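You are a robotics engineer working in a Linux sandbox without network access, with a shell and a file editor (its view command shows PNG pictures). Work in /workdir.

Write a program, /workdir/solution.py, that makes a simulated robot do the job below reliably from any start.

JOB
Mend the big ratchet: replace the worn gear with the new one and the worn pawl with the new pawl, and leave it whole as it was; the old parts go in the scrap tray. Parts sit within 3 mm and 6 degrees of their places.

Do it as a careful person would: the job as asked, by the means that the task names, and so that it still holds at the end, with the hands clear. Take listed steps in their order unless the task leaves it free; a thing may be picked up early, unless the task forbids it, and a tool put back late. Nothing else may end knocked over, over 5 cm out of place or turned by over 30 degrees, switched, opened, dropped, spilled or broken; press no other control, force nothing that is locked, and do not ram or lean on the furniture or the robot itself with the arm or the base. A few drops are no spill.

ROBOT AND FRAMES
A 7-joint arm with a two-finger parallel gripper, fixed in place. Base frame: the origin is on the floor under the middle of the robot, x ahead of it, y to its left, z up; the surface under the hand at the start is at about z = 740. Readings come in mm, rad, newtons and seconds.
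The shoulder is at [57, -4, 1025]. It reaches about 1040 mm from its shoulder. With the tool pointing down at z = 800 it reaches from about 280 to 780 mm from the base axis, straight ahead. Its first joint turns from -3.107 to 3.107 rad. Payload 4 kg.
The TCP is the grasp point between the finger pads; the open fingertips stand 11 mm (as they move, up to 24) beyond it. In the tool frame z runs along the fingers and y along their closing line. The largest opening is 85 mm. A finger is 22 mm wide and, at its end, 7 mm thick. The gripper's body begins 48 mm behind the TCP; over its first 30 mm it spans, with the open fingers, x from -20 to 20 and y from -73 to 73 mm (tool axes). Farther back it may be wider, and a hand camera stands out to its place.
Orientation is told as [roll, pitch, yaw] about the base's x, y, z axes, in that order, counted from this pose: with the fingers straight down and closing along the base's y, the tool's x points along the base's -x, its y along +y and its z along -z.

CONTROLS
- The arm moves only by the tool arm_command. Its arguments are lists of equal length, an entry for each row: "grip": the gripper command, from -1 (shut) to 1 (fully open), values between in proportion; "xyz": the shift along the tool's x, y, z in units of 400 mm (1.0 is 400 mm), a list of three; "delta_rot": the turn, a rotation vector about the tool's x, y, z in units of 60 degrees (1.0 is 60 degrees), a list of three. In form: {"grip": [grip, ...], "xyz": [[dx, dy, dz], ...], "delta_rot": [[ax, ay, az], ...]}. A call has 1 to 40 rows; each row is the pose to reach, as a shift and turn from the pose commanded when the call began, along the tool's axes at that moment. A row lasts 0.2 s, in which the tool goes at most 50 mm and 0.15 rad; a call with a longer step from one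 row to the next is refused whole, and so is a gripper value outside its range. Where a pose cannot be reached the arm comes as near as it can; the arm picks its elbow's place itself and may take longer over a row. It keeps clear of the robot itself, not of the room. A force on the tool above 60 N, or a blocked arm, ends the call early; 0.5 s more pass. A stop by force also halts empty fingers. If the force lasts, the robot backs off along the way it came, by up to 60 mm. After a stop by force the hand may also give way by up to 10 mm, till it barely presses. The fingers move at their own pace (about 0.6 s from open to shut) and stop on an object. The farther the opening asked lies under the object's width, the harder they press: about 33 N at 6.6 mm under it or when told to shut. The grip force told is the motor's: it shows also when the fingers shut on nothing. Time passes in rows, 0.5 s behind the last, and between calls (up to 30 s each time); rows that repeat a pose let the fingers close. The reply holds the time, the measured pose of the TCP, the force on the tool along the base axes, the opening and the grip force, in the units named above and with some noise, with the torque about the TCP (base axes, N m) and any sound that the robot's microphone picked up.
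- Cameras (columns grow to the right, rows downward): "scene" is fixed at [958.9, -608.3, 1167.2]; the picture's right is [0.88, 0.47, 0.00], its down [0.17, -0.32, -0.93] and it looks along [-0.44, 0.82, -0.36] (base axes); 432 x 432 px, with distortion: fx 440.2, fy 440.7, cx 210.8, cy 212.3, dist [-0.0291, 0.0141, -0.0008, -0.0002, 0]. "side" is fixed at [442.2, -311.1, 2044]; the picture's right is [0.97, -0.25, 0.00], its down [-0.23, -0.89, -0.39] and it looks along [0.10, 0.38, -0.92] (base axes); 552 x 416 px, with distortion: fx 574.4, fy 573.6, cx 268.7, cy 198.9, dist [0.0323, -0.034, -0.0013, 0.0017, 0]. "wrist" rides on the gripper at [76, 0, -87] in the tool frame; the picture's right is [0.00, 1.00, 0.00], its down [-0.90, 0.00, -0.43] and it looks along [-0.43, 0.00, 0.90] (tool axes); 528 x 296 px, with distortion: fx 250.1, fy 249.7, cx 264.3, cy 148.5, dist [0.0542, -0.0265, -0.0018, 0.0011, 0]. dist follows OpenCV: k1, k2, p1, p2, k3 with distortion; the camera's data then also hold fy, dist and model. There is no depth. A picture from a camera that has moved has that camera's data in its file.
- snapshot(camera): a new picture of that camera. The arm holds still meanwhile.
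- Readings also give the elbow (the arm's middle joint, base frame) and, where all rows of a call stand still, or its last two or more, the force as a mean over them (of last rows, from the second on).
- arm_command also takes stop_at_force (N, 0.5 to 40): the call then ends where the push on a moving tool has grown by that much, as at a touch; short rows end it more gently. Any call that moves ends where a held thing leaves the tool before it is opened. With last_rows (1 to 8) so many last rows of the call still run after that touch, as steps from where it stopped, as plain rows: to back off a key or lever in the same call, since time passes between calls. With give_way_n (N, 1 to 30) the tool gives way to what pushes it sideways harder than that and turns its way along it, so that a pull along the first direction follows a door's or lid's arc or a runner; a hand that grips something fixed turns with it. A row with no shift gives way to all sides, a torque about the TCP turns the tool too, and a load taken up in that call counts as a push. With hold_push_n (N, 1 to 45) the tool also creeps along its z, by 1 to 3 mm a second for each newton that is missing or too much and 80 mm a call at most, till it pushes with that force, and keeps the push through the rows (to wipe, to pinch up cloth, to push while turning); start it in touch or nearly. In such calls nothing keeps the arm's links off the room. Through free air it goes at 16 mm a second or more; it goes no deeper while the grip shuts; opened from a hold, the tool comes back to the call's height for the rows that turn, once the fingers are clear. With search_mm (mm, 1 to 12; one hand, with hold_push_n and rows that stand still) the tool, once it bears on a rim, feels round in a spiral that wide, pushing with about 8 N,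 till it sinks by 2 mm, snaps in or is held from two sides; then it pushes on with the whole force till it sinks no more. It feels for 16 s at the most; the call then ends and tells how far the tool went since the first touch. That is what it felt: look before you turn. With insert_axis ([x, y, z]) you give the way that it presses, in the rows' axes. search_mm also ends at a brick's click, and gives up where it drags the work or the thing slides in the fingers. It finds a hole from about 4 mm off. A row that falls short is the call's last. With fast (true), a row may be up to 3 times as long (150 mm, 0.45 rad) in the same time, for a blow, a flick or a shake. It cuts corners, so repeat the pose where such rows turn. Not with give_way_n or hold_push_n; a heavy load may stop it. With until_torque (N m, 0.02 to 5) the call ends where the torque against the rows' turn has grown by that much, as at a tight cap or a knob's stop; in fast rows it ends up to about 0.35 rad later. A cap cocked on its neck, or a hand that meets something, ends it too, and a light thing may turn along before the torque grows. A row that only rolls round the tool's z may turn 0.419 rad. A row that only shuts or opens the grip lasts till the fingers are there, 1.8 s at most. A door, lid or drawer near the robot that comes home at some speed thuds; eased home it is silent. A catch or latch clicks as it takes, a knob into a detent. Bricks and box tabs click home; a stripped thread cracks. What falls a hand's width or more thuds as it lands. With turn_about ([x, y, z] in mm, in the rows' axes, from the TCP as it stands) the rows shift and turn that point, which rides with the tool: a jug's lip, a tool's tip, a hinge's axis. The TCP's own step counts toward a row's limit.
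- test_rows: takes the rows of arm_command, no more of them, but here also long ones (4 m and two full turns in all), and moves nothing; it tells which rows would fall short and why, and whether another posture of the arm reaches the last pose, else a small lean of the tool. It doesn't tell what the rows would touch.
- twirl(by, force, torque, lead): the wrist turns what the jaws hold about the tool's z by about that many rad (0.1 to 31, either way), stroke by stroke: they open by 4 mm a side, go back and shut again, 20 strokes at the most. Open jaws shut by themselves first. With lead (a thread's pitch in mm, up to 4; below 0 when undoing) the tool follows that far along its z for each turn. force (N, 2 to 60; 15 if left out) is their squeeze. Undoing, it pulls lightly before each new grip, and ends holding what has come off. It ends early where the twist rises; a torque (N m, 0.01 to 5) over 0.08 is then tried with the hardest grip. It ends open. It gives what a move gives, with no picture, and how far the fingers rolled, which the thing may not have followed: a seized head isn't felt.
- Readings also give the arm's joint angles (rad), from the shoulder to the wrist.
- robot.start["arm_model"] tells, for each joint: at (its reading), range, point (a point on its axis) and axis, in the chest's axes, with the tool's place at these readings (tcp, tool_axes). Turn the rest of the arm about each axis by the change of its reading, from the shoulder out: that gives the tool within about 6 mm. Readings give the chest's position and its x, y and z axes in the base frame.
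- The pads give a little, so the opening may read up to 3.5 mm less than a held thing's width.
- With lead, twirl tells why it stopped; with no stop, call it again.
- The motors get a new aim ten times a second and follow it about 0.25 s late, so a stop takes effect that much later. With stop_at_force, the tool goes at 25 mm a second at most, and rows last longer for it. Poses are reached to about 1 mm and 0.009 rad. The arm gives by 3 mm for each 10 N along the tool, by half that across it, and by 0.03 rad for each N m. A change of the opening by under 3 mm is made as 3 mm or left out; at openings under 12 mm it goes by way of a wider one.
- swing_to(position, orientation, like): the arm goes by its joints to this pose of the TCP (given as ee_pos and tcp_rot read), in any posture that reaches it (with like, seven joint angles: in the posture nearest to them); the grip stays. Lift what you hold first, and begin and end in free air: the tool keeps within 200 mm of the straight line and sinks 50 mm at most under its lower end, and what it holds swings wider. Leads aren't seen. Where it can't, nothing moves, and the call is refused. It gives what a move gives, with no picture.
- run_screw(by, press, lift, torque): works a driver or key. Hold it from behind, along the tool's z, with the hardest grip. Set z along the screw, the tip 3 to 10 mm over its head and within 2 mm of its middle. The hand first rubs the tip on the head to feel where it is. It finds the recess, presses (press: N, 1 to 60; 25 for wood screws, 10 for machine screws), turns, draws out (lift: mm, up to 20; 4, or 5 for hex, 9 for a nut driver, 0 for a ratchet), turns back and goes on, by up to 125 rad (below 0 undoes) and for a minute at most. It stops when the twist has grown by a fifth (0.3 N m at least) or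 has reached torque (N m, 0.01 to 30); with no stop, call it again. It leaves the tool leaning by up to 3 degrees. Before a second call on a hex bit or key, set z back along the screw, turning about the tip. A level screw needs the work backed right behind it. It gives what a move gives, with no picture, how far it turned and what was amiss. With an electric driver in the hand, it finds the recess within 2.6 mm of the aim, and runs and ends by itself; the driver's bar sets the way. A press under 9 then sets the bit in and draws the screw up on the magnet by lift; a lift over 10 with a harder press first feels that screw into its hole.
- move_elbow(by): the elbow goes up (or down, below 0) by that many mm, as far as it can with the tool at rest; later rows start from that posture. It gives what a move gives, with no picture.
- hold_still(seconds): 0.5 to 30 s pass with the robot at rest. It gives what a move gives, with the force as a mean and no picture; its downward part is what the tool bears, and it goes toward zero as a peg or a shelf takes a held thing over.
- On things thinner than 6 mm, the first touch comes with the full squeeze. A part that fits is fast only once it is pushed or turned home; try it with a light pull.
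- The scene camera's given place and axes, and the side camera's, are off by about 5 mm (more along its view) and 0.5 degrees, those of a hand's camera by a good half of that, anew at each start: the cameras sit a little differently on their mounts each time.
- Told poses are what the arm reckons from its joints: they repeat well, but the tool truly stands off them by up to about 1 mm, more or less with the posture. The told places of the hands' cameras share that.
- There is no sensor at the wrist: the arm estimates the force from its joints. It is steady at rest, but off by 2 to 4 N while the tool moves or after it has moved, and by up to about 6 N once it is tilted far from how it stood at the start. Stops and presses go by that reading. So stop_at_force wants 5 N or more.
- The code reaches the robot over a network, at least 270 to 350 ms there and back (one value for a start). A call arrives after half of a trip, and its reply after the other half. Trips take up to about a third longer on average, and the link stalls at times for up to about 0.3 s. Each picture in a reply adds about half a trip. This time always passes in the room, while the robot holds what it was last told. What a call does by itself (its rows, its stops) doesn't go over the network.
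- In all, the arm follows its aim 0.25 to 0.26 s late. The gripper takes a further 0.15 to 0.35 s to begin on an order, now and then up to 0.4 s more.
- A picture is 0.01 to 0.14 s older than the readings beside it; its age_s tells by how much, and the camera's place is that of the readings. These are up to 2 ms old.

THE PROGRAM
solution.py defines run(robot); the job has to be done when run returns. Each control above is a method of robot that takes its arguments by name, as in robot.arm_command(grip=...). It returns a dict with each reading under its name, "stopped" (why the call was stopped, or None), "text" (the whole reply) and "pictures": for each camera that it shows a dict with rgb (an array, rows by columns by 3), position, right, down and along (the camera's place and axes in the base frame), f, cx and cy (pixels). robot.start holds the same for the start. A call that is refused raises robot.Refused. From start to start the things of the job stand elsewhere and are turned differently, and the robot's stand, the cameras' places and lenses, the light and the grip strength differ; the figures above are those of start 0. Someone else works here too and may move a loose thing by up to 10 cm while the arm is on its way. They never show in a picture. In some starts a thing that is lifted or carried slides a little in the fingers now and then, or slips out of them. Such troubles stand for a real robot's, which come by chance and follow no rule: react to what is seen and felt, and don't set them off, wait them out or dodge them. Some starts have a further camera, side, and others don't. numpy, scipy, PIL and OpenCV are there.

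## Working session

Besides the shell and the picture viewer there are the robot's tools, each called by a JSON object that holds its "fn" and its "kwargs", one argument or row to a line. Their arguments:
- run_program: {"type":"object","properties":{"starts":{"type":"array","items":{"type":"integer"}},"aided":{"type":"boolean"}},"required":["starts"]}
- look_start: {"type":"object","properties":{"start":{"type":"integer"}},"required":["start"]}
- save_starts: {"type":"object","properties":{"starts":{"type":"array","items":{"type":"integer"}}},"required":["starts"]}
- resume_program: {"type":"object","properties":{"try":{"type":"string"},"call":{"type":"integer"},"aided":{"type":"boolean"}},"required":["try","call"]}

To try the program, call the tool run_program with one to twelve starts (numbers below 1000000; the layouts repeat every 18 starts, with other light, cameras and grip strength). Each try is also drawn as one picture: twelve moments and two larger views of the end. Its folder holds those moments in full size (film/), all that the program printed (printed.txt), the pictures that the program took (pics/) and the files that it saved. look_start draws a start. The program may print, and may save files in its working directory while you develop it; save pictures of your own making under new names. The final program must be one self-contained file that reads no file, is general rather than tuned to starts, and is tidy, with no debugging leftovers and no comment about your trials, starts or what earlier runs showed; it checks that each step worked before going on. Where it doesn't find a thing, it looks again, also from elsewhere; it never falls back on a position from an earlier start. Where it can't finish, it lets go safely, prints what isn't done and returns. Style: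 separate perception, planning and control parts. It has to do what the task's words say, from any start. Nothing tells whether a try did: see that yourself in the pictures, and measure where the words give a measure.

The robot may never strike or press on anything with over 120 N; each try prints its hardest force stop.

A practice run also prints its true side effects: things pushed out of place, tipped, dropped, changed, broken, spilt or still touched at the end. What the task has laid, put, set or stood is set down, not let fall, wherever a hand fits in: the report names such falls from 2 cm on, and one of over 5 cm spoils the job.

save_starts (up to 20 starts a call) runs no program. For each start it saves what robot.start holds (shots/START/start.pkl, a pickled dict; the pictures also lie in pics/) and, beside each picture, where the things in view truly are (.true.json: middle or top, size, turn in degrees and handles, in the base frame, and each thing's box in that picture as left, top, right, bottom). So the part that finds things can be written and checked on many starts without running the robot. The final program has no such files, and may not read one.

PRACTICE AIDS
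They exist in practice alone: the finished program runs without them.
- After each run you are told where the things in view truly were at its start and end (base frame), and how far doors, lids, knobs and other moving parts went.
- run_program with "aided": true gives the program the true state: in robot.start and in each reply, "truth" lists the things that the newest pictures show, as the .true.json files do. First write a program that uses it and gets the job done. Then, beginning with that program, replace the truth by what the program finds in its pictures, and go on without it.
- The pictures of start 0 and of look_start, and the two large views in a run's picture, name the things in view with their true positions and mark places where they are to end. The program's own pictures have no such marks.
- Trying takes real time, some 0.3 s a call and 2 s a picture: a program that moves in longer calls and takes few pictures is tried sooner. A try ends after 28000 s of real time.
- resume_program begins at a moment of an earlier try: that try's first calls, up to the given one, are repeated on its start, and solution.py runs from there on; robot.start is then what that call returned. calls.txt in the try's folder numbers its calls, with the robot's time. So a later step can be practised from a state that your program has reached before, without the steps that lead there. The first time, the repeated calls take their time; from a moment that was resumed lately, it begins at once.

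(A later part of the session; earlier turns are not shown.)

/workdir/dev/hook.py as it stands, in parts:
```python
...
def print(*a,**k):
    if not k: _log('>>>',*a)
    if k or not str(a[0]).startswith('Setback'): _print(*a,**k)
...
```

```bash
cd /workdir; cat src/s3_planning.py src/s4_control.py
```

```text
# ======================================================================================
# Planning: what stands where, and poses and paths that keep clear of it
# ======================================================================================

SHOULDER = np.array([57.0, -4.0, 1025.0])
UPPER_ARM, FOREARM, WRIST_BEHIND_TCP = 421.0, 314.0, 310.0
EASY_REACH = (340.0, 700.0)     # from the shoulder to the wrist
EASY_BEND = (0.25, 1.9)         # of the wrist
STEEPEST_UPPER_ARM = 1.5        # beyond it the arm folds back over its shoulder
NEAREST_REACH = 290.0           # from the base's axis to the TCP
WRIST_ROLL_LIMIT = 2.85
PITCHES = np.radians(range(-25, 66, 5))     # near the bench; the camera is up at those over 0
FLIP_PITCH = np.radians(55)             # to either side, to turn the cover over
SELF_RIGHTING = np.radians(26)          # a part let go with less tilt settles on its foot
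TRAVEL_HEIGHT = 122.0           # of the TCP over the bench; the fingers then clear every part
CARRY_CLEARANCE = 22.0          # under a held part, which may slide down in the fingers
FINGER_ROOM = 14.0              # by which the fingers open wider than a part
DRAG_LENGTH = 45.0              # for a part that lies too close to something to be gripped
WORK_RADIUS = 400.0             # about the middle of the work area
ALL_YAWS = np.radians(np.arange(0, 360, 30))


class Bench:
    """What is known of the bench and of the things on it."""

    def __init__(self):
        self.height = BENCH_HEIGHT
        self.ratchet = None
        self.tray = None
        self.parts = {}         # the last known pose of each part
        self.middle = None      # of the work area
        self.mapped = False     # for each cell of a relief: whether it is bare or bears a known thing

    def things(self, without=None):
        """Pairs of a shape and its pose."""
        known = [(RATCHET, self.ratchet), (HOLLOW_TRAY, self.tray)]
        known += [(part.shape, placed) for part, placed in self.parts.items() if part is not without]
        return [(shape, placed) for shape, placed in known if placed is not None]

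    def seat_of(self, part):
        return self.ratchet @ part.seat

    def middle_of(self, part):
        return apply(self.parts[part], part.shape.middle)

    def ground(self, extra=0.0):
        return Relief(self.middle, self.height + extra)

    def relief(self, without=None):
        relief = self.ground()
        for shape, placed in self.things(without):
            relief.add(shape, placed)
        return relief

    def supports(self, part):
        """What a part may rest on, a little narrowed so that it finds its way into the pocket."""
        return self.relief(part).widened(-2)

    def obstacles(self, without=None):
        """All that is in the way. Unknown areas count as slopes, like the leaflet on its stand."""
        relief = self.relief(without).sloped(4.0)
        slopes = self.ground(1.5 * np.clip(depths(~self.mapped) - 5, 0, 180))
        return Relief(relief.middle, np.maximum(relief.heights, slopes.heights))

    def room(self, part):
        """For each cell of a relief: how far it is from anything but bare bench and this part."""
        return depths((self.relief(part).heights < self.height + 1) & (depths(~self.mapped) < 5))

    def map_surroundings(self, views):
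        explained = self.relief().widened(20).heights > self.height + 1
        seen = self.mapped | explained | bare_bench(views, self.ground().points())
        areas, _ = ndimage.label(ndimage.binary_opening(seen, iterations=4))
        self.mapped = areas == Relief(self.middle, areas).under(self.ratchet[:3, 3])

    def on_bench(self, points):
        """Which points lie amid the mapped area, which may have small gaps."""
        amid = Relief(self.middle, depths(depths(~self.mapped) < 40) > 43).under(points) > 0
        return amid & (np.linalg.norm((points - self.middle)[..., :2], axis=-1) < WORK_RADIUS)

    def in_tray(self, part):
        middle = apply(np.linalg.inv(self.tray), self.middle_of(part))
        return bool(inside(TRAY_INSIDE, middle[None, :2])[0]) and middle[2] < 34

    def over_head(self, point):
        return bool(inside(HEAD_OUTLINE, apply(np.linalg.inv(self.ratchet), [point])[:, :2])[0])

    def set_aside(self, part):
        """Whether a part stands on the bench itself, well away from the ratchet's head."""
        placed = self.parts[part]
        return stands(placed) and placed[2, 3] < self.height + 2 and gap(placed, self.ratchet) > 100


def depths(area):
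    """How many mm each cell of a relief lies inside an area."""
    return Relief.CELL * cv2.distanceTransform(area.astype(np.uint8), cv2.DIST_L2, 5)


def stands(placed):
    return tilt_of(placed) < np.radians(1)


# ---- poses of the arm ------------------------------------------------------------------

def overreach(tool):
    """By about how many mm a tool pose lies outside what the arm reaches with its elbow up."""
    wrist = wrist_of(tool)
    distance = np.linalg.norm(wrist - SHOULDER)
    cosine = (UPPER_ARM ** 2 + distance ** 2 - FOREARM ** 2) / (2 * UPPER_ARM * distance)
    rise = np.arcsin((wrist - SHOULDER)[2] / distance) + np.arccos(min(cosine, 1.0))
    elbow = SHOULDER + UPPER_ARM * (np.cos(rise) * heading(azimuth(wrist)) + np.sin(rise) * UP)
    bend = np.arccos(np.clip(tool[:3, 2] @ (wrist - elbow) / FOREARM, -1.0, 1.0))
    return max(0.0, EASY_REACH[0] - distance, distance - EASY_REACH[1],
               NEAREST_REACH - np.linalg.norm(tool[:2, 3]),
               FOREARM * max(rise - STEEPEST_UPPER_ARM, EASY_BEND[0] - bend, bend - EASY_BEND[1]))


def wrist_of(tool):
    return apply(tool, [0, 0, -WRIST_BEHIND_TCP])


def azimuth(point):
    """The direction in which a point lies from the shoulder."""
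    return float(np.arctan2(*(point - SHOULDER)[1::-1]))


def is_contorted(joints):
    """Whether the arm is so far from having its elbow up that a joint may run into its end."""
    return joints[1] < 0 or abs(joints[2]) > 1.5 or abs(joints[4]) > 2.2


def rest_posture(tool, bench):
    """A pose high over the bench near a tool pose, and about the joint angles for it."""
    ahead = azimuth(tool[:3, 3])
    position = np.r_[(SHOULDER + 400 * heading(ahead))[:2], bench.height + 370]
    return tool_pose(position, ahead - np.pi / 2), [ahead, 0.4, 0.0, 1.3, 0.0, 1.4, np.pi / 2]


def lean_and_yaw(tool):
    """Split a tool's orientation into a lean (a level rotation vector) after a yaw."""
    back = -tool[:3, 2]
    axis = np.cross(UP, back)
    lean = axis * np.arctan2(np.linalg.norm(axis), back[2]) / max(np.linalg.norm(axis), 1e-9)
    return lean, yaw_of(Rotation.from_rotvec(-lean).as_matrix() @ tool[:3, :3])


def wrist_turn(start, roll, goal):
    """The yaw from start to goal that the last joint, now at roll, allows; and its new angle."""
    turn = wrapped(lean_and_yaw(goal)[1] - lean_and_yaw(start)[1])
    new_roll = roll + turn - wrapped(azimuth(wrist_of(goal)) - azimuth(wrist_of(start)))
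    if abs(new_roll) > np.pi:
        turn, new_roll = (angle - 2 * np.pi * np.sign(new_roll) for angle in (turn, new_roll))
    return turn, new_roll


def glide(start, goal, step, turn=None):
    """Poses from start (left out) to goal along a line, at most step mm apart."""
    (lean, yaw), (end_lean, end_yaw) = lean_and_yaw(start), lean_and_yaw(goal)
    turn = wrapped(end_yaw - yaw) if turn is None else turn
    shift = goal[:3, 3] - start[:3, 3]
    count = int(max(np.linalg.norm(shift) / step,
                    (abs(turn) + np.linalg.norm(end_lean - lean)) / 0.135)) + 1
    return [twisted(tool_pose(start[:3, 3] + share * shift, yaw + share * turn),
                    np.r_[0, 0, 0, lean + share * (end_lean - lean)])
            for share in np.arange(1, count + 1) / count]


def drawn_back(tool, by):
    return tool @ pose([0, 0, -by])


@dataclass
class Option:
    """A tool pose to choose from, with its own cost and the opening that the fingers will have."""
    tool: np.ndarray
    cost: float = 0.0
    opening: float = FULL_OPENING
    fit_to_seat: bool = False       # of a grip: whether the part will sit true in the fingers


def best_option(options, bench, without, arm_pose, roll):
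    """The option that is cheapest when reach, the wrist's turn and clearance are counted too."""
    obstacles = bench.obstacles(without) if np.any(bench.mapped) else None
    hands = {opening: hand_points(opening) for opening in {option.opening for option in options}}
    best, least = None, np.inf
    for option in sorted(options, key=lambda option: option.cost):
        if option.cost >= least:
            break
        tool = option.tool
        turn, new_roll = wrist_turn(arm_pose, roll, tool)
        above = at_height(tool, max(tool[2, 3], bench.height + TRAVEL_HEIGHT))
        cost = (option.cost + 0.3 * abs(turn) + 60 * max(0.0, abs(new_roll) - WRIST_ROLL_LIMIT)
                + max(overreach(tool), overreach(above)))
        if obstacles:
            clearance = obstacles.clearance(apply(tool, hands[option.opening]))
            cost += 25 * max(0.0, 1.2 - clearance) + 0.2 * max(0.0, 8 - clearance)
        if cost < least:
            best, least = option, cost
    return best


# ---- where to look from ----------------------------------------------------------------

def viewing_pose(point, distance, yaw, slant, pitch=0.0):
    """The tool pose from which the camera sees a point at slant from the fingers' direction."""
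    tool = tool_pose([0, 0, 0], yaw, pitch)
    sight = distance * np.array([-np.sin(slant), 0.0, np.cos(slant)])
    return pose(point - apply(tool, CAMERA_IN_TOOL + sight)) @ tool


def wide_views(point, distance, yaws):
    return [Option(viewing_pose(point, distance, yaw, np.radians(20), np.radians(pitch)),
                   abs(pitch - 20) / 5) for yaw in yaws for pitch in (20, 10, 0, -10)]


def close_views(point, lowest, yaws, slant):
    """Poses that look down on a point from near by, with the TCP not under a lowest height."""
    options = []
    for yaw in yaws:
        for pitch in (0, 10, -10, 20):
            for distance in range(150, 260, 10):
                tool = viewing_pose(point, distance, yaw, slant, np.radians(pitch))
                if tool[2, 3] >= lowest:
                    break
            options.append(Option(tool, abs(pitch) / 2))
    return options


def places_around(point, distance):
    """A point, and four others at a distance to its sides, behind it and before it."""
    ahead = azimuth(point)
    return [point] + [point + distance * heading(ahead + turn)
                      for turn in (np.pi / 2, -np.pi / 2, 0, np.pi)]


# ---- how to hold a part and where to put it --------------------------------------------

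def standing_grip(part, placed, turn, pitch):
    width = part.pinches[0].width
    tips = tool_pose([0, 0, part.tip_height + 11 * abs(np.sin(pitch))], turn, pitch)
    return Option(drawn_back(placed @ tips, finger_reach(width)),
                  30 * abs(pitch) + (abs(turn) if part.symmetry == 1 else 0.0),
                  width + FINGER_ROOM, fit_to_seat=True)


def standing_grips(part, placed):
    """Grips on a standing part that are fit to seat it; leaning ones reach farther."""
    pitches = np.radians([0] if part.flat else [0, 10, -10, 20])
    return [standing_grip(part, placed, yaw_of(frame), pitch)
            for frame in part.pinches[0].frames for pitch in pitches]


def tumbled_grips(part, placed):
    """Grips on a part that lies anyhow. Those with which it can be stood up are cheaper."""
    overlaps = (2.5, 1.0) if part.flat else (10.0, 7.0, 4.0, 2.0)
    options = []
    for rank, pinch in enumerate(part.pinches):
        sides = (0, -5, 5) if rank and not part.flat else (0,)
        for frame, pitch in product(pinch.frames, range(-pinch.swivel, pinch.swivel + 1, 10)):
            spot = placed @ frame @ pose(pitch=np.radians(pitch))
            lean = np.pi - tilt_of(spot)
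            if lean > np.radians(55 if part.flat else 45):
                continue
            tilt_left = tilt_when_pitched(np.linalg.inv(spot) @ placed, PITCHES).min()
            cost = (40 + 6 * lean + 20 * abs(spot[2, 1]) + (15 if len(sides) > 1 else rank)
                    + (15 * tilt_left if tilt_left < SELF_RIGHTING else 25))
            for overlap, side in product(overlaps, sides):
                options.append(Option(spot @ pose([side, 0, overlap - finger_reach(pinch.width)]),
                                      cost - 0.7 * overlap + abs(side), pinch.width + FINGER_ROOM))
    return options


def tilt_when_pitched(held, pitch):
    return np.arccos(np.clip(np.sin(pitch) * held[0, 2] - np.cos(pitch) * held[2, 2], -1, 1))


def is_cramped(bench, part, grip):
    hand = apply(grip.tool, hand_points(grip.opening))
    return bench.relief(part).widened(2).clearance(hand) < -1


def ways_to_touch(part, placed):
    """Poses of the shut fingers just over a part's thick end."""
    body = part.shape.prisms[0]
    spot = apply(placed, [20.0 if part.flat else 0.0, 0, (body.low + body.high) / 2])
    spot[2] = apply(placed, body.corners())[:, 2].max() + finger_reach(0.0)
    return [Option(tool_pose(spot, yaw), 0.0, 0.0) for yaw in ALL_YAWS]


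def way_out(bench, part):
    """The level shift along which a part gets into the open soonest."""
    room = Relief(bench.middle, np.minimum(bench.room(part), 50))
    outline = apply(bench.parts[part], part.shape.corners)
    return max((DRAG_LENGTH * heading(angle) for angle in np.radians(np.arange(0, 360, 15))),
               key=lambda shift: sum(np.sqrt(room.under(outline + share * shift)).sum()
                                     for share in (0.1, 0.2, 0.4, 0.7, 1.0)))


def free_places(bench, part, count=4):
    """Some roomy points of bare bench near a part, within easy reach and away from the edges.

    The cover can roll, so it goes beyond the ratchet, which then shields the bench's near edge.
    """
    room, points = bench.room(part), bench.ground().points()
    near = bench.middle if part.flat else bench.middle_of(part)
    reach = np.linalg.norm((points - SHOULDER)[..., :2], axis=2)
    cost = (np.linalg.norm((points - near)[..., :2], axis=2) + 10 * np.maximum(66 - room, 0)
            + 10 * np.maximum(reach - (660 if part.flat else 580), 0) + 10 * np.maximum(350 - reach, 0)
            + np.maximum(120 - depths(bench.mapped), 0))
    places = []
    for _ in range(count):
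        best = np.unravel_index(np.argmin(cost), cost.shape)
        places.append((points[best], cost[best] / 20))
        cost[np.linalg.norm(points - points[best], axis=2) < 50] = np.inf
    return places


def tray_places(bench, part):
    """Points on the tray's floor; those near another part cost more."""
    others = [bench.middle_of(other) for other in bench.parts if other is not part]
    points = apply(bench.tray, [[0, y, TRAY_FLOOR] for y in (30, -30)])
    return [(point, sum(max(0.0, 55 - np.linalg.norm((other - point)[:2])) for other in others))
            for point in points]


def ways_to_set_down(part, held, opening, places, pitches):
    """Tool poses that set a held part down at one of the places, on its foot if that can be."""
    options = []
    for pitch in pitches:
        tilt = tilt_when_pitched(held, pitch)
        cost = 3 * abs(pitch) + (40 * tilt if tilt < SELF_RIGHTING else 40 + 10 * abs(tilt - 1.7))
        for yaw in ALL_YAWS:
            tool = tool_pose([0, 0, 0], yaw, pitch)
            foot = apply(tool @ held, part.shape.middle)
            foot[2] = apply(tool @ held, part.shape.corners)[:, 2].min()
            options += [Option(pose(point - foot) @ tool, cost + extra, opening)
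                        for point, extra in places]
    return options


def ways_to_seat(part, held, opening, seat):
    return [Option(turned @ np.linalg.inv(held), 0.0, opening)
            for turned in turns_of(seat, part.symmetry)]


# ---- paths -----------------------------------------------------------------------------

def lifted(line, heights, rise):
    """The poses of a line at these heights or over them, so that no step rises by more."""
    steps_apart = np.abs(np.subtract.outer(np.arange(len(line)), np.arange(len(line))))
    return [at_height(tool, z) for tool, z in zip(line, np.max(heights - rise * steps_apart, axis=1))]


def clear_heights(bench, tools):
    """For each tool pose its height, or a greater one if the open hand needs that."""
    heights = np.array([tool[2, 3] for tool in tools])
    if not np.any(bench.mapped):
        return heights
    hands = np.array([apply(tool, hand_points(FULL_OPENING)) for tool in tools])
    return heights + np.maximum(12 - bench.obstacles().clearance(hands), 0)


def travelling_path(bench, start, goal, turn):
    """Tool poses that take the empty hand from start to goal, high over what lies between."""
    line = [start] + glide(start, goal, 32.0, turn)
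    line = lifted(line, np.maximum(clear_heights(bench, line), bench.height + TRAVEL_HEIGHT), 32.0)
    return glide(start, line[0], 20.0) + line[1:] + glide(line[-1], goal, 20.0)


def carrying_path(bench, part, held, opening, start, goal, turn):
    """Tool poses that take a held part from start to over goal, low over what lies between."""
    line = [start] + glide(start, goal, 14.0, turn)
    obstacles = bench.obstacles(part).widened(4)
    load, hand = apply(held, part.shape.rims), hand_points(opening)
    margin = min(CARRY_CLEARANCE, part.shape.height + 4)
    heights = [tool[2, 3] + max(margin - obstacles.clearance(apply(tool, load)),
                                10 - obstacles.clearance(apply(tool, hand))) for tool in line]
    line = lifted(line, ndimage.maximum_filter1d(heights, 3, mode="nearest"), 18.0)
    lift = glide(start, line[0], 2.5)
    return lift[:4] + glide(lift[:4][-1], line[0], 8.0) + line[1:]


# ======================================================================================
# Control: moving the arm by poses in the base frame
# ======================================================================================

class Setback(Exception):
    """A step did not work; it may be tried again."""


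class OutOfReach(Setback):
    """The arm fell short of a pose."""


class Arm:
    """Keeps track of the commanded pose, and turns paths into rows."""

    def __init__(self, robot):
        self.robot = robot
        self.reading = robot.start
        self.aim = self.measured
        self.grip = 1.0
        self.mount = np.zeros(6)
        self.sounds = ""

    @property
    def measured(self):
        roll, pitch, yaw = self.reading["tcp_rot"]
        return tool_pose(self.reading["ee_pos"], yaw, pitch, roll)

    @property
    def opening(self):
        return self.reading["opening"]

    @property
    def roll(self):
        return self.reading["joint angles"][6]

    @property
    def upward_force(self):
        return self.reading["force"][2]

    def set_opening(self, opening):
        """Choose the opening for the moves to come."""
        self.grip = float(np.clip(2 * opening / FULL_OPENING - 1, -1, 1))

    def open_to(self, opening):
        self.set_opening(opening)
        self.follow([self.aim] * 4)

    def follow(self, path, **options):
        """Run through a list of poses. Returns why the arm was stopped, or None."""
        while path:
            steps = [np.linalg.inv(self.aim) @ target for target in path[:40]]
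            turns = [Rotation.from_matrix(step[:3, :3]).as_rotvec() for step in steps]
            count = next((i for i, turn in enumerate(turns) if np.linalg.norm(turn) > 2.9), len(steps))
            try:
                self.reading = self.robot.arm_command(
                    grip=[self.grip] * count,
                    xyz=[(step[:3, 3] / 400).tolist() for step in steps[:count]],
                    delta_rot=[(turn / np.radians(60)).tolist() for turn in turns[:count]], **options)
            except self.robot.Refused as refusal:
                raise Setback(f"a move was refused: {refusal}") from refusal
            self.sounds += "".join(line for line in self.reading["text"].splitlines()
                                   if line.startswith("heard"))
            if self.reading["stopped"]:
                self.aim = self.aim_after_stop(path[:count])
                return self.reading["stopped"]
            if "out of reach" in self.reading["text"]:
                self.aim = self.measured
                raise OutOfReach("the arm fell short of a pose")
            self.aim, path = path[count - 1], path[count:]
        return None

    def aim_after_stop(self, path):
        """Where the commanded pose lies after a stopped call: on the path, or as measured."""
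        if "row's line" not in self.reading["stopped"]:
            return self.measured
        corners = [self.aim] + path
        fine = [target for pair in zip(corners, corners[1:]) for target in glide(*pair, 0.1)]
        return min([self.aim] + fine,
                   key=lambda target: np.linalg.norm(target[:3, 3] - self.measured[:3, 3]))

    def run(self, path):
        """Run through a path in free air, and come to rest at its end."""
        stopped = self.follow(path + path[-1:])
        if stopped:
            raise Setback(stopped.split(";")[0].split(": ", 1)[-1])
        if np.linalg.norm(self.measured[:3, 3] - self.aim[:3, 3]) > 2.5:
            self.follow([self.aim] * 2)

    def move(self, goal, step=20.0):
        self.run(glide(self.aim, goal, step))

    def withdraw(self, by):
        """Draw the empty hand back. Fingers that come off a thing may stop the call once."""
        goal = drawn_back(self.aim, by)
        if self.follow(glide(self.aim, goal, 10.0)):
            self.move(goal, 10.0)

    def choose(self, options, bench, without=None):
        return best_option(options, bench, without, self.aim, self.roll)

    def turn_to(self, goal):
        return wrist_turn(self.aim, self.roll, goal)[0]

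    def straighten(self, bench):
        """Rise into free air, and swing into a posture with the elbow up."""
        rest, joints = rest_posture(self.aim, bench)
        with contextlib.suppress(OutOfReach):
            above = tool_pose(rest[:3, 3], lean_and_yaw(self.aim)[1])
            self.run(travelling_path(bench, self.aim, above, 0.0))
        with contextlib.suppress(self.robot.Refused):
            self.reading = self.robot.swing_to(position=rest[:3, 3].tolist(),
                                               orientation=[0.0, 0.0, yaw_of(rest)], like=joints)
            self.aim = self.measured if self.reading["stopped"] else rest

    def travel(self, goal, bench):
        if is_contorted(self.reading["joint angles"]):
            self.straighten(bench)
        self.run(travelling_path(bench, self.aim, goal, self.turn_to(goal)))

    def settle_at(self, goal):
        """Go to a nearby pose, and take out what the readings show to be amiss."""
        self.move(goal, 10.0)
        for _ in range(2):
            miss = goal[:3, 3] - self.measured[:3, 3]
            if np.linalg.norm(miss[:2]) < 0.5:
                break
            self.move(pose(0.7 * miss) @ self.aim)

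    def feel(self, shift, force=6.0):
        """Move slowly by up to a shift. Returns whether the arm was stopped on the way."""
        return bool(self.follow(glide(self.aim, pose(shift) @ self.aim, 2.5), stop_at_force=force))

    def look(self):
        picture = self.robot.snapshot(camera="wrist")["pictures"]["wrist"]
        return View(picture, self.mount, self.measured, self.opening)
```

```bash
cd /workdir; cat src/s5_job.py
```

```text
# ======================================================================================
# Looking: the camera is taken to where the bench's things can be measured
# ======================================================================================

STEEP, ASLANT = np.radians(10), np.radians(24)      # of a close view, from the fingers' direction
SURE_FIT, FAIR_FIT = 0.45, 0.32                     # edge scores


class Scout:
    """Finds the things with the hand's camera, and notes them on the bench."""

    def __init__(self, arm, bench):
        self.arm, self.bench = arm, bench
        self.head_sightings = []

    def look_from(self, options):
        self.arm.set_opening(FULL_OPENING)
        tool = self.arm.choose(options, self.bench).tool
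        with contextlib.suppress(OutOfReach):
            self.arm.travel(at_height(tool, clear_heights(self.bench, [tool])[0]), self.bench)
        return self.arm.look()

    def look_closely(self, point, yaws, slant):
        return self.look_from(close_views(point, self.bench.height + 92, yaws, slant))

    def roam(self, point, distance):
        """Wide views of a point and then of the whole work area, each from another side."""
        for place in [point] + places_around(self.bench.middle, 150):
            yaws = yaw_of(self.arm.aim) + np.array([-0.8, 0.8, -1.6, 1.6])
            yield self.look_from(wide_views(np.r_[place[:2], self.bench.height], distance, yaws))

    def top_height(self, point):
        """Feel with shut fingers for the top of what should reach up to a point, or None."""
        arm, reach = self.arm, finger_reach(0.0)
        arm.set_opening(0.0)
        arm.travel(tool_pose(point + (reach + 26) * UP, yaw_of(arm.aim)), self.bench)
        touched = arm.feel(-38 * UP)
        height = arm.measured[2, 3] - reach
        arm.withdraw(14)
        return height if touched else None

    # ---- the first survey --------------------------------------------------------------

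    def survey(self):
        bench = self.bench
        views = [self.find_ratchet()]
        bench.middle = bench.ratchet[:3, 3] + 80 * heading(azimuth(bench.ratchet[:3, 3]))
        bench.mapped = False
        views += [self.look_from(wide_views(bench.middle, 460, [azimuth(bench.middle) + turn]))
                  for turn in (-np.pi, -np.pi / 2)]
        self.head_sightings = [(WORN_HEAD, view) for view in views]
        self.measure_ratchet()
        self.find_tray(views)
        bench.map_surroundings(views)
        doubtful = []
        for part in (NEW_GEAR, NEW_PAWL):
            fit = best_of(self.candidates(part, views))
            if fit and fit.edges > FAIR_FIT:
                bench.parts[part] = fit.pose
            if not fit or fit.edges < SURE_FIT:
                doubtful.append(part)
        bench.map_surroundings(views)
        for part in doubtful:
            self.find(part)

    def find_ratchet(self):
        """Look where the scene camera sees the red tray, then all round. Returns the view."""
        arm, bench = self.arm, self.bench
        scene = View(arm.robot.start["pictures"]["scene"], np.zeros(6))
        hints = sorted(scene.blobs("red", bench.height + 15, 8000, 150000), key=lambda blob: -blob[1])
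        places = [point for point, _ in hints if 250 < np.linalg.norm(point[:2]) < 850][:1]
        ahead = azimuth(arm.aim[:3, 3])
        places += [520 * heading(ahead + turn) for turn in (0, 0.6, 1.2, 0.3, -0.3, -0.9)]
        arm.move(at_height(arm.aim, max(arm.aim[2, 3], bench.height + 340)))
        for place in places:
            place = np.r_[place[:2], bench.height]
            view = self.look_from(wide_views(place, 460, [azimuth(place) - np.pi / 2]))
            head = find_head(view, bench.height)
            if head:
                bench.ratchet = head.pose
                bench.parts = {part: bench.seat_of(part) for part in (COVER, WORN_GEAR, WORN_PAWL)}
                return view
        raise Setback("the ratchet was not found")

    def sight_head(self, turns):
        head = apply(self.bench.ratchet, [12, 0, HOUSING_TOP])
        yaws = yaw_of(self.bench.ratchet) + np.array(turns)
        return [self.look_from([Option(viewing_pose(head, 160, yaw, np.radians(18)))]) for yaw in yaws]

    def measure_ratchet(self):
        """Fix the head's place, the bench's height and the camera's mount, by sight and touch."""
        arm, bench = self.arm, self.bench
        views = self.sight_head((-np.pi, -np.pi / 2, 0))
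        bench.ratchet, arm.mount[:] = first_calibration(WORN_HEAD, bench.ratchet, views)
        self.head_sightings += [(WORN_HEAD, view) for view in views]
        self.calibrate(5.0)
        top = self.top_height(apply(bench.ratchet, [0, 0, WORN_HEAD.height]))
        if top is None:
            raise Setback("the ratchet's head was not felt where it was seen")
        bench.height = top - WORN_HEAD.height
        self.calibrate(0.0)
        if rated(WORN_HEAD, bench.ratchet, views).edges < SURE_FIT:
            raise Setback("the views of the ratchet's head do not agree")
        bench.parts = {part: bench.seat_of(part) for part in bench.parts}

    def calibrate(self, height_play):
        self.bench.ratchet, self.arm.mount[:] = align(
            self.head_sightings, at_height(self.bench.ratchet, self.bench.height),
            ON_A_LEVEL + height_play * np.r_[UP, 0, 0, 0], MOUNT_PLAY, (4, 3, 2, 1.5, 1.5))

    def measure_pocket(self):
        self.head_sightings += [(EMPTY_HEAD, view) for view in self.sight_head((-np.pi / 2, 0))]
        self.calibrate(0.0)

    def find_tray(self, views=()):
        bench = self.bench
        tray = best_of(filter(None, (find_tray(view, bench.height) for view in views)))
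        if not tray:
            views = self.roam(bench.middle if bench.tray is None else bench.tray[:3, 3], 460)
            tray = next(filter(None, (find_tray(view, bench.height) for view in views)), None)
        if not tray:
            raise Setback("the scrap tray was not found")
        bench.tray = tray.pose

    def confirm_tray(self, view):
        if refined(TRAY, self.bench.tray, [view]).edges < 0.6:
            self.find_tray()

    # ---- the loose parts ---------------------------------------------------------------

    def patches(self, part, view, z):
        """Points on the bench where a view shows a part's colour and no other known thing."""
        among = (self.bench.on_bench(view.plane(self.bench.height))
                 & ~view.covered(self.bench.things(part), part.colour))
        return [point for point, _ in view.blobs(part.colour, z, 300 if part.flat else 50, 5000, among)]

    def candidates(self, part, views):
        """Rough fits of a part to the patches of wide views, the best first."""
        points = []
        for view in views:
            for point in self.patches(part, view, self.bench.height + 20):
                if all(np.linalg.norm(point - other) > 20 for other in points):
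                    points.append(point)
        supports, known = self.bench.supports(part), self.bench.things(part)
        toned = [view.apart_from(known) for view in views]
        fits = [find_standing(part, point, toned, supports, 2.5) for point in points]
        return sorted((judged(part.shape, fit.pose, views, known) for fit in fits),
                      key=lambda fit: -fit.score)

    def likely_points(self, part):
        """Where a part was last, what else looks like it from there and around, and the head."""
        bench = self.bench
        head = apply(bench.ratchet, [12, 0, HOUSING_TOP])
        last = bench.middle_of(part) if part in bench.parts else head
        yield last
        for view in self.roam(last, 380):
            yield from (apply(fit.pose, part.shape.middle) for fit in self.candidates(part, [view])[:3])
            yield head

    def find(self, part):
        """Look for a part until its pose is known. Returns the close views that show it.

        A fit that is not sure has to stay the best while some other places are looked at.
        """
        tried, findings = [], []
        for count, point in enumerate(self.likely_points(part)):
            if all(np.linalg.norm((point - other)[:2]) > 15 for other in tried):
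                tried.append(point)
                findings.append(self.inspect(part, point))
            fit, views = max(findings, key=lambda finding: finding[0].edges * (finding[0].colour > 0.4))
            if fit.edges > max(SURE_FIT - 0.03 * count, FAIR_FIT) and fit.colour > 0.4:
                self.bench.parts[part] = fit.pose
                self.bench.map_surroundings(views)
                return views
        raise Setback(f"the {part.name} was not found")

    def standing_fit(self, part, point, views):
        """The better fit of a part as standing near a point and as being in its seat."""
        bench = self.bench
        fits = (find_standing(part, point, views, bench.supports(part), 2.0),
                refined(part.shape, bench.seat_of(part), views))
        return best_of(judged(part.shape, fit.pose, views, bench.things(part)) for fit in fits)

    def inspect(self, part, point):
        """The best fit of a part that stands or lies near a point, and the views taken."""
        bench = self.bench
        supports = bench.supports(part)
        point = np.r_[point[:2], min(supports.widened(12).under(point), bench.height + 36) + 15]
        views = [self.look_closely(point, ALL_YAWS, STEEP)]
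        yaw = yaw_of(self.arm.aim)
        if not bench.over_head(point) and self.standing_fit(part, point, views).edges < SURE_FIT:
            patch = min(self.patches(part, views[0], point[2]), default=None,
                        key=lambda patch: np.linalg.norm(patch - point))
            if patch is not None and np.linalg.norm(patch - point) < 90:
                point = patch
            elif point[2] < bench.height + 20:
                return Fit(pose(point), 0.0, 0.0), views
        views.append(self.look_closely(point, [yaw - np.pi / 2, yaw + np.pi / 2], STEEP))
        fit = self.standing_fit(part, point, views)
        if fit.edges > SURE_FIT and fit.colour > 0.6:
            return fit, views
        yaw = yaw_of(self.arm.aim)
        views += [self.look_closely(point, [yaw + turn], ASLANT) for turn in (0.7, 0.7 + np.pi)]
        fit = find_tumbled(part, point, views, supports, bench.things(part))
        level = pose(fit.pose[:3, 3], yaw_of(fit.pose))
        drop = supports.clearance(apply(level, part.shape.rims))
        if tilt_of(fit.pose) < np.radians(5) and abs(drop) < 3:
            fit.pose = refined(part.shape, raised(level, -drop), views).pose
        return fit, views

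    def confirm(self, part, views=()):
        """Make sure by a new view that a part is where it was, and measure it anew."""
        placed, view = self.bench.parts[part], self.arm.look()
        fit = refined(part.shape, placed, [*views, view], ON_A_LEVEL if stands(placed) else IN_SPACE)
        before = rated(part.shape, fit.pose, views).edges if views else SURE_FIT
        if rated(part.shape, fit.pose, [view]).edges < 0.55 * before:
            raise Setback(f"the {part.name} is not where it was")
        self.bench.parts[part] = fit.pose
        return view


# ======================================================================================
# Handling: taking a part, carrying it and putting it down
# ======================================================================================

DRAG_PUSH = 7.0             # newtons
NUDGES = ((0.0, 0.0), (1.5, 0.0), (-1.5, 0.0), (0.0, 1.5), (0.0, -1.5))


class Hand:
    """Handles one part at a time."""

    def __init__(self, arm, bench, scout):
        self.arm, self.bench, self.scout = arm, bench, scout
        self.held = None            # the pose of the held part in the tool's frame
        self.width = 0.0            # the opening with which it was taken
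        self.fit_to_seat = False    # whether it was taken standing, and so sits true in the fingers
        self.failed_grips = []      # since the last one that worked
        self.just_dragged = False

    def holds(self):
        return self.held is not None and abs(self.arm.opening - self.width) < 3

    def pick_up(self, part, views):
        """Grip a part. views are those in which it was found; without any it is in its seat."""
        arm, bench = self.arm, self.bench
        placed = bench.parts[part]
        grips = standing_grips(part, placed) if stands(placed) else []
        grips += tumbled_grips(part, placed) if views else []
        self.failed_grips = [tool for tool in self.failed_grips if gap(tool, placed) < 60]
        for grip in grips:
            grip.cost += sum(20 for failed in self.failed_grips
                             if gap(failed, grip.tool) < 12 and angle_between(failed, grip.tool) < 0.3)
        grip = arm.choose(grips, bench, part)
        may_drag = views and not bench.over_head(bench.middle_of(part)) and not self.just_dragged
        if not grip or may_drag and (len(self.failed_grips) > 2 or is_cramped(bench, part, grip)):
            self.drag(part)
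            raise Setback(f"the {part.name} had to be dragged into the open")
        self.just_dragged = False
        try:
            self.grasp(part, grip, views)
        except Setback:
            self.failed_grips.append(grip.tool)
            raise

    def grasp(self, part, grip, views=()):
        """Go to a grip, look once more if there are views to compare with, and shut the fingers."""
        arm, bench = self.arm, self.bench
        on_part = np.linalg.inv(bench.parts[part]) @ grip.tool
        arm.set_opening(FULL_OPENING)
        arm.travel(drawn_back(grip.tool, 50), bench)
        if views:
            self.scout.confirm(part, views)
        tool = bench.parts[part] @ on_part
        arm.open_to(grip.opening)
        arm.settle_at(drawn_back(tool, 27))
        if arm.feel(tool[:3, 2] * (tool[:3, 2] @ (tool[:3, 3] - arm.measured[:3, 3]))):
            arm.withdraw(30)
            raise Setback(f"the fingers met something on the way to the {part.name}")
        arm.open_to(0.0)
        if abs(arm.opening + FINGER_ROOM - grip.opening) > (2.5 if grip.fit_to_seat else 4.0):
            arm.open_to(grip.opening)
            arm.withdraw(40)
            raise Setback(f"the fingers missed the {part.name}")
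        self.width, self.fit_to_seat, self.failed_grips = arm.opening, grip.fit_to_seat, []
        self.held = np.linalg.inv(arm.measured) @ bench.parts[part]
        if self.fit_to_seat:
            self.held[1, 3] = 0.0

    def drag(self, part):
        """Bear lightly on a part with shut fingers, and slide it away from what is next to it."""
        arm, bench = self.arm, self.bench
        self.just_dragged, self.failed_grips = True, []
        arm.set_opening(0.0)
        arm.travel(raised(arm.choose(ways_to_touch(part, bench.parts[part]), bench, part).tool, 20), bench)
        if arm.feel((bench.middle_of(part)[2] - 5 + finger_reach(0.0) - arm.aim[2, 3]) * UP):
            shift = pose(way_out(bench, part))
            arm.follow(glide(arm.aim, shift @ arm.aim, 4.0), hold_push_n=DRAG_PUSH)
            arm.aim, bench.parts[part] = arm.measured, shift @ bench.parts[part]
        arm.withdraw(40)

    @contextlib.contextmanager
    def keeping_track(self, part):
        """Around a move with a held part: note where the part got to, and check the hold."""
        try:
            yield
        finally:
            self.bench.parts[part] = self.arm.measured @ self.held
        if not self.holds():
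            raise Setback(f"the {part.name} has left the fingers")

    def carry(self, part, options):
        """Take the held part to over the best of some tool poses, and return that pose."""
        arm = self.arm
        goal = arm.choose(options, self.bench, part).tool
        with self.keeping_track(part):
            arm.run(carrying_path(self.bench, part, self.held, self.width, arm.aim, goal,
                                  arm.turn_to(goal)))
        return goal

    def lower(self, part, goal):
        """Sink toward a tool pose by feel. Returns whether the part's foot got all the way down."""
        arm = self.arm
        with self.keeping_track(part):
            arm.settle_at(at_height(goal, arm.aim[2, 3]))
            arm.feel((goal[2, 3] - 5 - arm.aim[2, 3]) * UP, 8.0)
        early = arm.measured[2, 3] - goal[2, 3]
        if early < 11 or early - find_slide(part, self.bench.parts[part], arm.look()) < 4:
            return True
        with self.keeping_track(part):
            arm.move(raised(arm.aim, 8), 4.0)
        return False

    def release(self, part, goal):
        self.bench.parts[part] = goal @ self.held
        self.held = None
        self.arm.open_to(self.width + FINGER_ROOM)
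        self.arm.withdraw(40)

    def set_down(self, part, places, pitches=PITCHES):
        """Put the held part down at the best of some (point, cost) places that proves free."""
        while places:
            goal = self.carry(part, ways_to_set_down(part, self.held, self.width + FINGER_ROOM,
                                                     places, pitches))
            if self.lower(part, goal):
                self.release(part, goal)
                return
            here = self.bench.middle_of(part)
            places = [place for place in places if np.linalg.norm((place[0] - here)[:2]) > 20]
        raise Setback(f"no free place was found for the {part.name}")

    def put_aside(self, part, pitches=PITCHES):
        self.set_down(part, free_places(self.bench, part), pitches)

    def turn_over(self, cover):
        """Take the cover off the head, and stand it on its small end so that it tips over."""
        self.grasp(cover, standing_grip(cover, self.bench.seat_of(cover), np.pi, FLIP_PITCH))
        self.put_aside(cover, [-FLIP_PITCH])

    def seat(self, part):
        """Put the held part into its seat; if it meets the rim, try a little to each side."""
        goal = self.carry(part, ways_to_seat(part, self.held, self.width + FINGER_ROOM,
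                                             self.bench.seat_of(part)))
        for nudge in NUDGES:
            if self.lower(part, pose(self.bench.ratchet[:3, :2] @ nudge) @ goal):
                self.release(part, goal)
                return
        raise Setback(f"the {part.name} does not go into its seat")

    def let_go(self, part):
        """Leave the hand empty: a part still in it is put aside, or else down where it is."""
        if self.holds():
            with contextlib.suppress(Setback):
                self.put_aside(part)
        if self.holds():
            self.arm.feel((self.bench.height - self.arm.aim[2, 3]) * UP, 8.0)
            self.release(part, self.arm.measured)
        self.held = None

    def press_cover(self):
        """Press the cover with the fingertips, beside the gear's square. Returns if it snapped home."""
        arm, bench, opening = self.arm, self.bench, 34.0
        top = apply(bench.ratchet, [9, 0, HOUSING_TOP + COVER_THICKNESS + finger_reach(opening)])
        above = [Option(tool, 0.0, opening)
                 for tool in turns_of(tool_pose(top + 30 * UP, yaw_of(bench.ratchet)), 2)]
        arm.travel(arm.choose(above, bench).tool, bench)
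        arm.open_to(opening)
        lies_flat = arm.feel(-35 * UP) and arm.measured[2, 3] < top[2] + 3.5
        for _ in range(14):
            if not lies_flat or "snap" in arm.sounds or arm.upward_force > 48:
                break
            arm.follow([raised(arm.aim, -2.5)] * 2)
        arm.withdraw(top[2] + 34 - arm.aim[2, 3])
        if not lies_flat:
            raise Setback("the cover does not lie flat on the housing")
        return "snap" in arm.sounds


# ======================================================================================
# The job
# ======================================================================================

ATTEMPTS = 12


class Job:
    """The steps of the repair. Each checks its result, and raises Setback if that is amiss."""

    def __init__(self, robot):
        self.arm, self.bench = Arm(robot), Bench()
        self.scout = Scout(self.arm, self.bench)
        self.hand = Hand(self.arm, self.bench, self.scout)

    def steps(self):
        """What is to be done, how, and with which part."""
        return [("find the ratchet, the tray and the new parts", self.survey, None),
                ("take the cover off", self.take_cover_off, COVER),
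                ("put the worn gear in the scrap tray", self.scrap, WORN_GEAR),
                ("put the worn pawl in the scrap tray", self.scrap, WORN_PAWL),
                ("measure the empty housing", self.measure_pocket, None),
                ("fit the new pawl", self.fit, NEW_PAWL),
                ("fit the new gear", self.fit, NEW_GEAR),
                ("put the cover back on", self.put_cover_on, COVER)]

    def survey(self, _part, _first_try):
        self.scout.survey()

    def measure_pocket(self, _part, _first_try):
        self.scout.measure_pocket()

    def take_cover_off(self, cover, first_try):
        views = [] if first_try else self.scout.find(cover)
        if not self.bench.set_aside(cover):
            self.hand.pick_up(cover, views)
            self.hand.put_aside(cover)
            self.scout.confirm(cover)

    def scrap(self, part, first_try):
        views = []
        if not first_try:
            self.scout.find_tray()
            views = self.scout.find(part)
        if not self.bench.in_tray(part):
            self.hand.pick_up(part, views)
            self.hand.set_down(part, tray_places(self.bench, part))
            self.scout.confirm_tray(self.scout.confirm(part))
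        if not self.bench.in_tray(part):
            raise Setback(f"the {part.name} is not in the scrap tray")

    def take_standing(self, part):
        """Pick a part up so that it can be seated; one that has tumbled is stood up first."""
        self.hand.pick_up(part, self.scout.find(part))
        if not self.hand.fit_to_seat:
            self.hand.put_aside(part)
            self.hand.pick_up(part, self.scout.find(part))
        if not self.hand.fit_to_seat:
            raise Setback(f"the {part.name} does not stand yet")

    def fit(self, part, _first_try):
        self.take_standing(part)
        self.hand.seat(part)
        top = apply(self.bench.seat_of(part), part.shape.height * UP)
        felt = self.scout.top_height(top)
        if felt is None or abs(felt - top[2]) > 2.5:
            raise Setback(f"the {part.name} does not sit right")

    def put_cover_on(self, cover, _first_try):
        self.take_standing(cover)
        self.arm.sounds = ""
        self.hand.seat(cover)
        if not self.hand.press_cover():
            self.hand.turn_over(cover)
            raise Setback("the cover did not snap home, so it was turned over")

    def persist(self, step, part):
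        """Try a step until it works. Returns whether it did."""
        for attempt in range(ATTEMPTS):
            try:
                step(part, attempt == 0)
                return True
            except Setback as setback:
                print("Setback:", setback)
            with contextlib.suppress(Setback):
                self.hand.let_go(part)
        return False

    def clear_away(self):
        self.arm.set_opening(FULL_OPENING)
        with contextlib.suppress(Setback):
            self.arm.move(at_height(self.arm.aim, max(self.arm.aim[2, 3], self.bench.height + 200)))


def run(robot):
    job = Job(robot)
    steps = job.steps()
    while steps and job.persist(*steps[0][1:]):
        steps.pop(0)
    job.clear_away()
    if steps:
        print("Not done:", "; ".join(what for what, _, _ in steps))
    else:
        print("The ratchet is mended.")
```

```bash
cd /workdir; cat dev/hook.py dev/fault.py dev/f_all.py dev/f_cover.py dev/sum.sh dev/ev.sh dev/ed.py; ls runs | tail -5
```

```text
# ---- development only ----
import pickle as _pk, time as _tm
_JL=open('joints.txt','w'); _LOG=open('log.txt','w'); _ST={'n':0,'truth':{},'t':0}
def _d(T): return '[%.1f %.1f %.1f] y%.1f t%.1f'%(*T[:3,3],np.degrees(yaw_of(T)),np.degrees(tilt_of(T)))
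def _fmt(x):
    if isinstance(x,Fit): return '%s e%.2f c%.2f'%(_d(x.pose),x.edges,x.colour)
    if isinstance(x,np.ndarray) and x.shape==(4,4): return _d(x)
    if isinstance(x,np.ndarray): return str(x.round(1))
    if isinstance(x,float): return '%.1f'%x
    return str(x)
def _tr(part): return _ST['truth'].get('ratchet cover' if part is COVER else part.name)
def _log(*a): print('#%d t%.0f'%(_ST['n'],_ST['t']),*map(_fmt,a),file=_LOG,flush=True)
def _vs(part,T):
    t=_tr(part)
    if not t: return ''
    return 'ERR %s TRUE y%s t%s'%((apply(T,part.shape.middle)-t['centre']).round(1),t['yaw'],t['tilt'])
def _wrap(owner,name,after):
    f=owner[name] if isinstance(owner,dict) else getattr(owner,name)
    def g(*a,**k):
        t0=_tm.process_time(); out=f(*a,**k); after(out,_tm.process_time()-t0,*a); return out
    if isinstance(owner,dict): owner[name]=g
    else: setattr(owner,name,g)
def _tumbled(out,dt,part,point,views,supports,known):
    _log('tumbled',part.name,out,_vs(part,out.pose),'%.0fs'%dt)
    b=_ST['job'].bench
    _pk.dump(dict(part=part.name,point=point,views=[v.n for v in views],truth=_tr(part),fit=out.pose,height=b.height,ratchet=b.ratchet,tray=b.tray,parts={p.name:T for p,T in b.parts.items()}),open('case%03d.pkl'%_ST['n'],'wb'))
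_wrap(globals(),'find_tumbled',_tumbled)
_wrap(Scout,'standing_fit',lambda out,dt,s,part,point,views: _log('standing',part.name,len(views),out,_vs(part,out.pose)))
_wrap(globals(),'find_slide',lambda out,dt,*a:_log('slide',out))
_wrap(Scout,'candidates',lambda out,dt,s,part,v:_log('cands',part.name,*[_fmt(f)+' |' for f in out[:3]],_vs(part,out[0].pose) if out else ''))
_wrap(Scout,'confirm',lambda out,dt,s,part,*v:_log('confirm',part.name,s.bench.parts[part],'e%.2f'%rated(part.shape,s.bench.parts[part],[_ST['view']]).edges,_vs(part,s.bench.parts[part])))
_wrap(Scout,'calibrate',lambda out,dt,s,h:h or _log('calibrated',s.bench.ratchet,[round(rated(sh,s.bench.ratchet,[v]).edges,2) for sh,v in s.head_sightings]))
_wrap(Scout,'top_height',lambda out,dt,s,p:_log('top',out and out-p[2]))
_wrap(Hand,'lower',lambda out,dt,s,part,goal:_log('lower',part.name,out,s.arm.measured[2,3]-goal[2,3],'pitch %.0f'%(180-np.degrees(tilt_of(goal))),_vs(part,goal@s.held)))
_wrap(Hand,'grasp',lambda out,dt,s,part,g,*v:_log('grasped',part.name,s.arm.opening,'lean %.0f'%(180-np.degrees(tilt_of(g.tool))),g.fit_to_seat))
def _looked(out,dt,s): out.n=_ST['n']; _ST['view']=out
_wrap(Arm,'look',_looked)
_print=print
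def print(*a,**k):
    if not k: _log('>>>',*a)
    if k or not str(a[0]).startswith('Setback'): _print(*a,**k)
class _Spy:
    def __init__(s,r): s.r=r; s.start=r.start; s.Refused=r.Refused; s.last=r.start
    def __getattr__(s,name):
        def call(**kw):
            out=getattr(s.r,name)(**kw); _ST['n']+=1
            if 'ee_pos' in out:
                s.last=out; _ST['t']=out['time_s']; _print(_ST['n'],name,out['joint angles'],out['ee_pos'],out['tcp_rot'],out['elbow'],out['force'],out['opening'],file=_JL,flush=True)
            def _T(l): r,p,y=l['tcp_rot']; return tool_pose(l['ee_pos'],y,p,r)
            for t in out.get('truth',[]):
                if 'centre' in t and 'tilt' in t and 'foot_top_z' in t and 'yaw' in t:
                    o=_ST['truth'].get(t['name']); t=dict(t,T=_T(s.last),n=_ST['n']); _ST['truth'][t['name']]=t
                    if o:
                        dw=np.subtract(t['centre'],o['centre']); dt=apply(np.linalg.inv(t['T']),t['centre'])-apply(np.linalg.inv(o['T']),o['centre'])
                        if np.linalg.norm(dw)>2.5 and np.linalg.norm(dt)>2.5:
                            _log('EVENT %s since #%d: %s -> %s tool d%s tilt %s->%s z %s'%(t['name'],o['n'],o['centre'],t['centre'],dt.round(0),o['tilt'],t['tilt'],t['foot_top_z']))
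            if name=='snapshot':
                _pk.dump(dict(pictures=out['pictures'],truth=out.get('truth',[]),tool=_T(s.last),open=s.last['opening'],mount=_ST['job'].arm.mount.copy()),open('v%03d.pkl'%_ST['n'],'wb'))
            heard=[x[:150] for x in out['text'].split('\n') if x.startswith('heard') or 'short' in x]
            st=out.get('stopped')
            if st and 'as much as was asked' in st: st=None
            if st or heard: _log('  !',(st or '')[:70],heard,out.get('ee_pos'),out.get('opening'),out.get('force'))
            return out
        return call
_run=run
_wrap(Job,'__init__',lambda out,dt,s,r:_ST.update(job=s))
def run(robot):
    _run(_Spy(robot))
    _log('END cpu %.0f'%_tm.process_time())
_wrap(Arm,'straighten',lambda out,dt,s,b:_log('>>> straightened',s.reading['joint angles'],s.reading['text'][:100].replace('\n',' ')))


# ---- development only: drops on purpose, to exercise the recovery ----
_FA={'rng':None,'n':0}
def _faulty_carry(self, part, options):
    arm=self.arm
    if _FA['rng'] is None: _FA['rng']=np.random.default_rng(int(arm.robot.start['pictures']['wrist']['rgb'].sum())+_SALT)
    rng=_FA['rng']
    if _FA['n']<_MAXF and part.name in _WHICH and rng.random()<_PF:
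        _FA['n']+=1
        goal=arm.choose(options,self.bench,part).tool
        path=carrying_path(self.bench,part,self.held,self.width,arm.aim,goal,arm.turn_to(goal))
        k=int(rng.integers(3,len(path)+1))
        _log('>>> FAULT',part.name,k,len(path))
        with self.keeping_track(part):
            T=[np.linalg.inv(arm.aim)@t for t in path[:k+3]]
            if len(T)>40 or max(np.linalg.norm(Rotation.from_matrix(t[:3,:3]).as_rotvec()) for t in T)>2.9:
                arm.run(path[:k-2]); path=path[k-2:]; k=2; T=[np.linalg.inv(arm.aim)@t for t in path[:k+3]]
            T+=[T[-1]]*(k+3-len(T))
            g=2*(self.width+25)/85-1
            arm.reading=arm.robot.arm_command(grip=[-1.0]*(k-2)+[min(g,1.0)]*5,xyz=[(t[:3,3]/400).tolist() for t in T],
                delta_rot=[(Rotation.from_matrix(t[:3,:3]).as_rotvec()/np.radians(60)).tolist() for t in T])
            arm.aim=arm.measured
            arm.grip=min(g,1.0); arm.follow([arm.aim]*2)
            raise Setback('dropped on purpose')
    return _carry(self,part,options)
_carry=Hand.carry; Hand.carry=_faulty_carry
_SALT=2; _MAXF=4; _PF=0.5; _WHICH=('cover','worn gear','worn pawl','new gear','new pawl')
_SALT=1; _MAXF=4; _PF=0.65; _WHICH=('cover',)
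_steps=Job.steps
Job.steps=lambda self:[_steps(self)[i] for i in (0,1,7)]
#!/bin/bash
# one line per try of a batch
for d in /workdir/runs/$1_*; do echo "${d##*/}: faults $(grep -c FAULT $d/log.txt) setbacks $(grep Setback $d/log.txt | grep -vc purpose) | $(grep Setback $d/log.txt | grep -v purpose | sed -E 's/.*Setback: (the )?//' | cut -c1-48 | uniq -c | sed -E 's/^ +//' | head -6 | tr '\n' ';') | $(grep 'Not done\|is mended' $d/log.txt | cut -c1-60)"; done
#!/bin/bash
# condensed events of a batch
for d in /workdir/runs/$1_*; do echo "== ${d##*/}"; grep "EVENT\|>>>\| ! \|tumbled" $d/log.txt | grep -v "heard: pop'\] \[\|heard: snap\|is mended\|on purpose\|EVENT scrap" | sed -E 's/ since #[0-9]+//; s/tool d\[[^]]*\] //; s/ z \[[^]]*\]//; s/\.0//g; s/ t[0-9]+ / /; s/>>> //; s/tumbled ([a-z ]+) \[[^]]*\] y[^ ]+/tumbled \1/; s/; the commanded pose is//' | cut -c1-150; done
def sub(p,a,b):
    p='/workdir/src/'+[f for f in __import__('os').listdir('/workdir/src') if f.startswith('s%d'%p)][0]
    s=open(p).read(); assert s.count(a)==1,(p,a,s.count(a)); open(p,'w').write(s.replace(a,b))
028_start25
028_start26
028_start27
028_start28
028_start29
```

```bash
cd /workdir; awk 'length>100{print FILENAME":"FNR": "length": "$0}' src/s*.py; python3 -c "import pyflakes" 2>&1 | tail -1; python3 - <<'E'
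import re,glob
s=''.join(open(f).read() for f in sorted(glob.glob('/workdir/src/s*.py')))
names=set(re.findall(r'^\s*def (\w+)',s,re.M))|set(re.findall(r'^([A-Z_]+)\b',s,re.M))
print([n for n in names if len(re.findall(r'\b'+n+r'\b',s))<2])
import cv2,numpy as np
m=np.zeros((5,5),np.uint8); cv2.polylines(m,np.zeros((0,2,2),np.int32),False,1,2); print('ok')
E
```

```text
src/s2_perception.py:167: 104:             *[(apply(placed, points), pixels, normals) for (points, pixels, normals), placed in edges]))
src/s2_perception.py:174: 104:         return np.sum(sample(self.edge_field, pixels) * np.column_stack([x * x - y * y, 2 * x * y]), -1)
src/s2_perception.py:310: 102:                 np.sum((pixels_at(state + 0.01 * plays * (np.arange(12) == i)) - pixels) * normals, 1)
src/s2_perception.py:386: 103:                    [view.apart_from(known, 2.2) for view in views[-2:]], level_shifts(33, 3), supports)
src/s2_perception.py:388: 104:     better = sorted((refined(coarse, fit.pose, toned, IN_SPACE, (7, 5, 4, 3, 2)) for fit in rough[:40]),
src/s2_perception.py:390: 105:     fine = [refined(part.shape, fit.pose, views, IN_SPACE, (4, 3, 2, 2, 1.5, 1.5)) for fit in better[:8]]
src/s2_perception.py:402: 101:     return np.any([view.shows(points) & (sample(view.colours["wood"], view.project(points)[0]) > 0.6)
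src/s3_planning.py:34: 102:         self.mapped = False     # for each cell of a relief: whether it is bare or bears a known thing
src/s3_planning.py:39: 101:         known += [(part.shape, placed) for part, placed in self.parts.items() if part is not without]
src/s3_planning.py:309: 103:             + 10 * np.maximum(reach - (660 if part.flat else 580), 0) + 10 * np.maximum(350 - reach, 0)
src/s3_planning.py:352: 102:     return [at_height(tool, z) for tool, z in zip(line, np.max(heights - rise * steps_apart, axis=1))]
src/s4_control.py:56: 103:             count = next((i for i, turn in enumerate(turns) if np.linalg.norm(turn) > 2.9), len(steps))
src/s4_control.py:61: 102:                     delta_rot=[(turn / np.radians(60)).tolist() for turn in turns[:count]], **options)
src/s5_job.py:72: 102:         hints = sorted(scene.blobs("red", bench.height + 15, 8000, 150000), key=lambda blob: -blob[1])
src/s5_job.py:90: 103:         return [self.look_from([Option(viewing_pose(head, 160, yaw, np.radians(18)))]) for yaw in yaws]
src/s5_job.py:137: 104:         return [point for point, _ in view.blobs(part.colour, z, 300 if part.flat else 50, 5000, among)]
src/s5_job.py:159: 104:             yield from (apply(fit.pose, part.shape.middle) for fit in self.candidates(part, [view])[:3])
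src/s5_job.py:172: 104:             fit, views = max(findings, key=lambda finding: finding[0].edges * (finding[0].colour > 0.4))
src/s5_job.py:216: 101:         fit = refined(part.shape, placed, [*views, view], ON_A_LEVEL if stands(placed) else IN_SPACE)
src/s5_job.py:255: 103:                              if gap(failed, grip.tool) < 12 and angle_between(failed, grip.tool) < 0.3)
src/s5_job.py:297: 107:         arm.travel(raised(arm.choose(ways_to_touch(part, bench.parts[part]), bench, part).tool, 20), bench)
src/s5_job.py:383: 104:         """Press the cover with the fingertips, beside the gear's square. Returns if it snapped home."""
ModuleNotFoundError: No module named 'pyflakes'
['MENDED_HEAD']
ok
```

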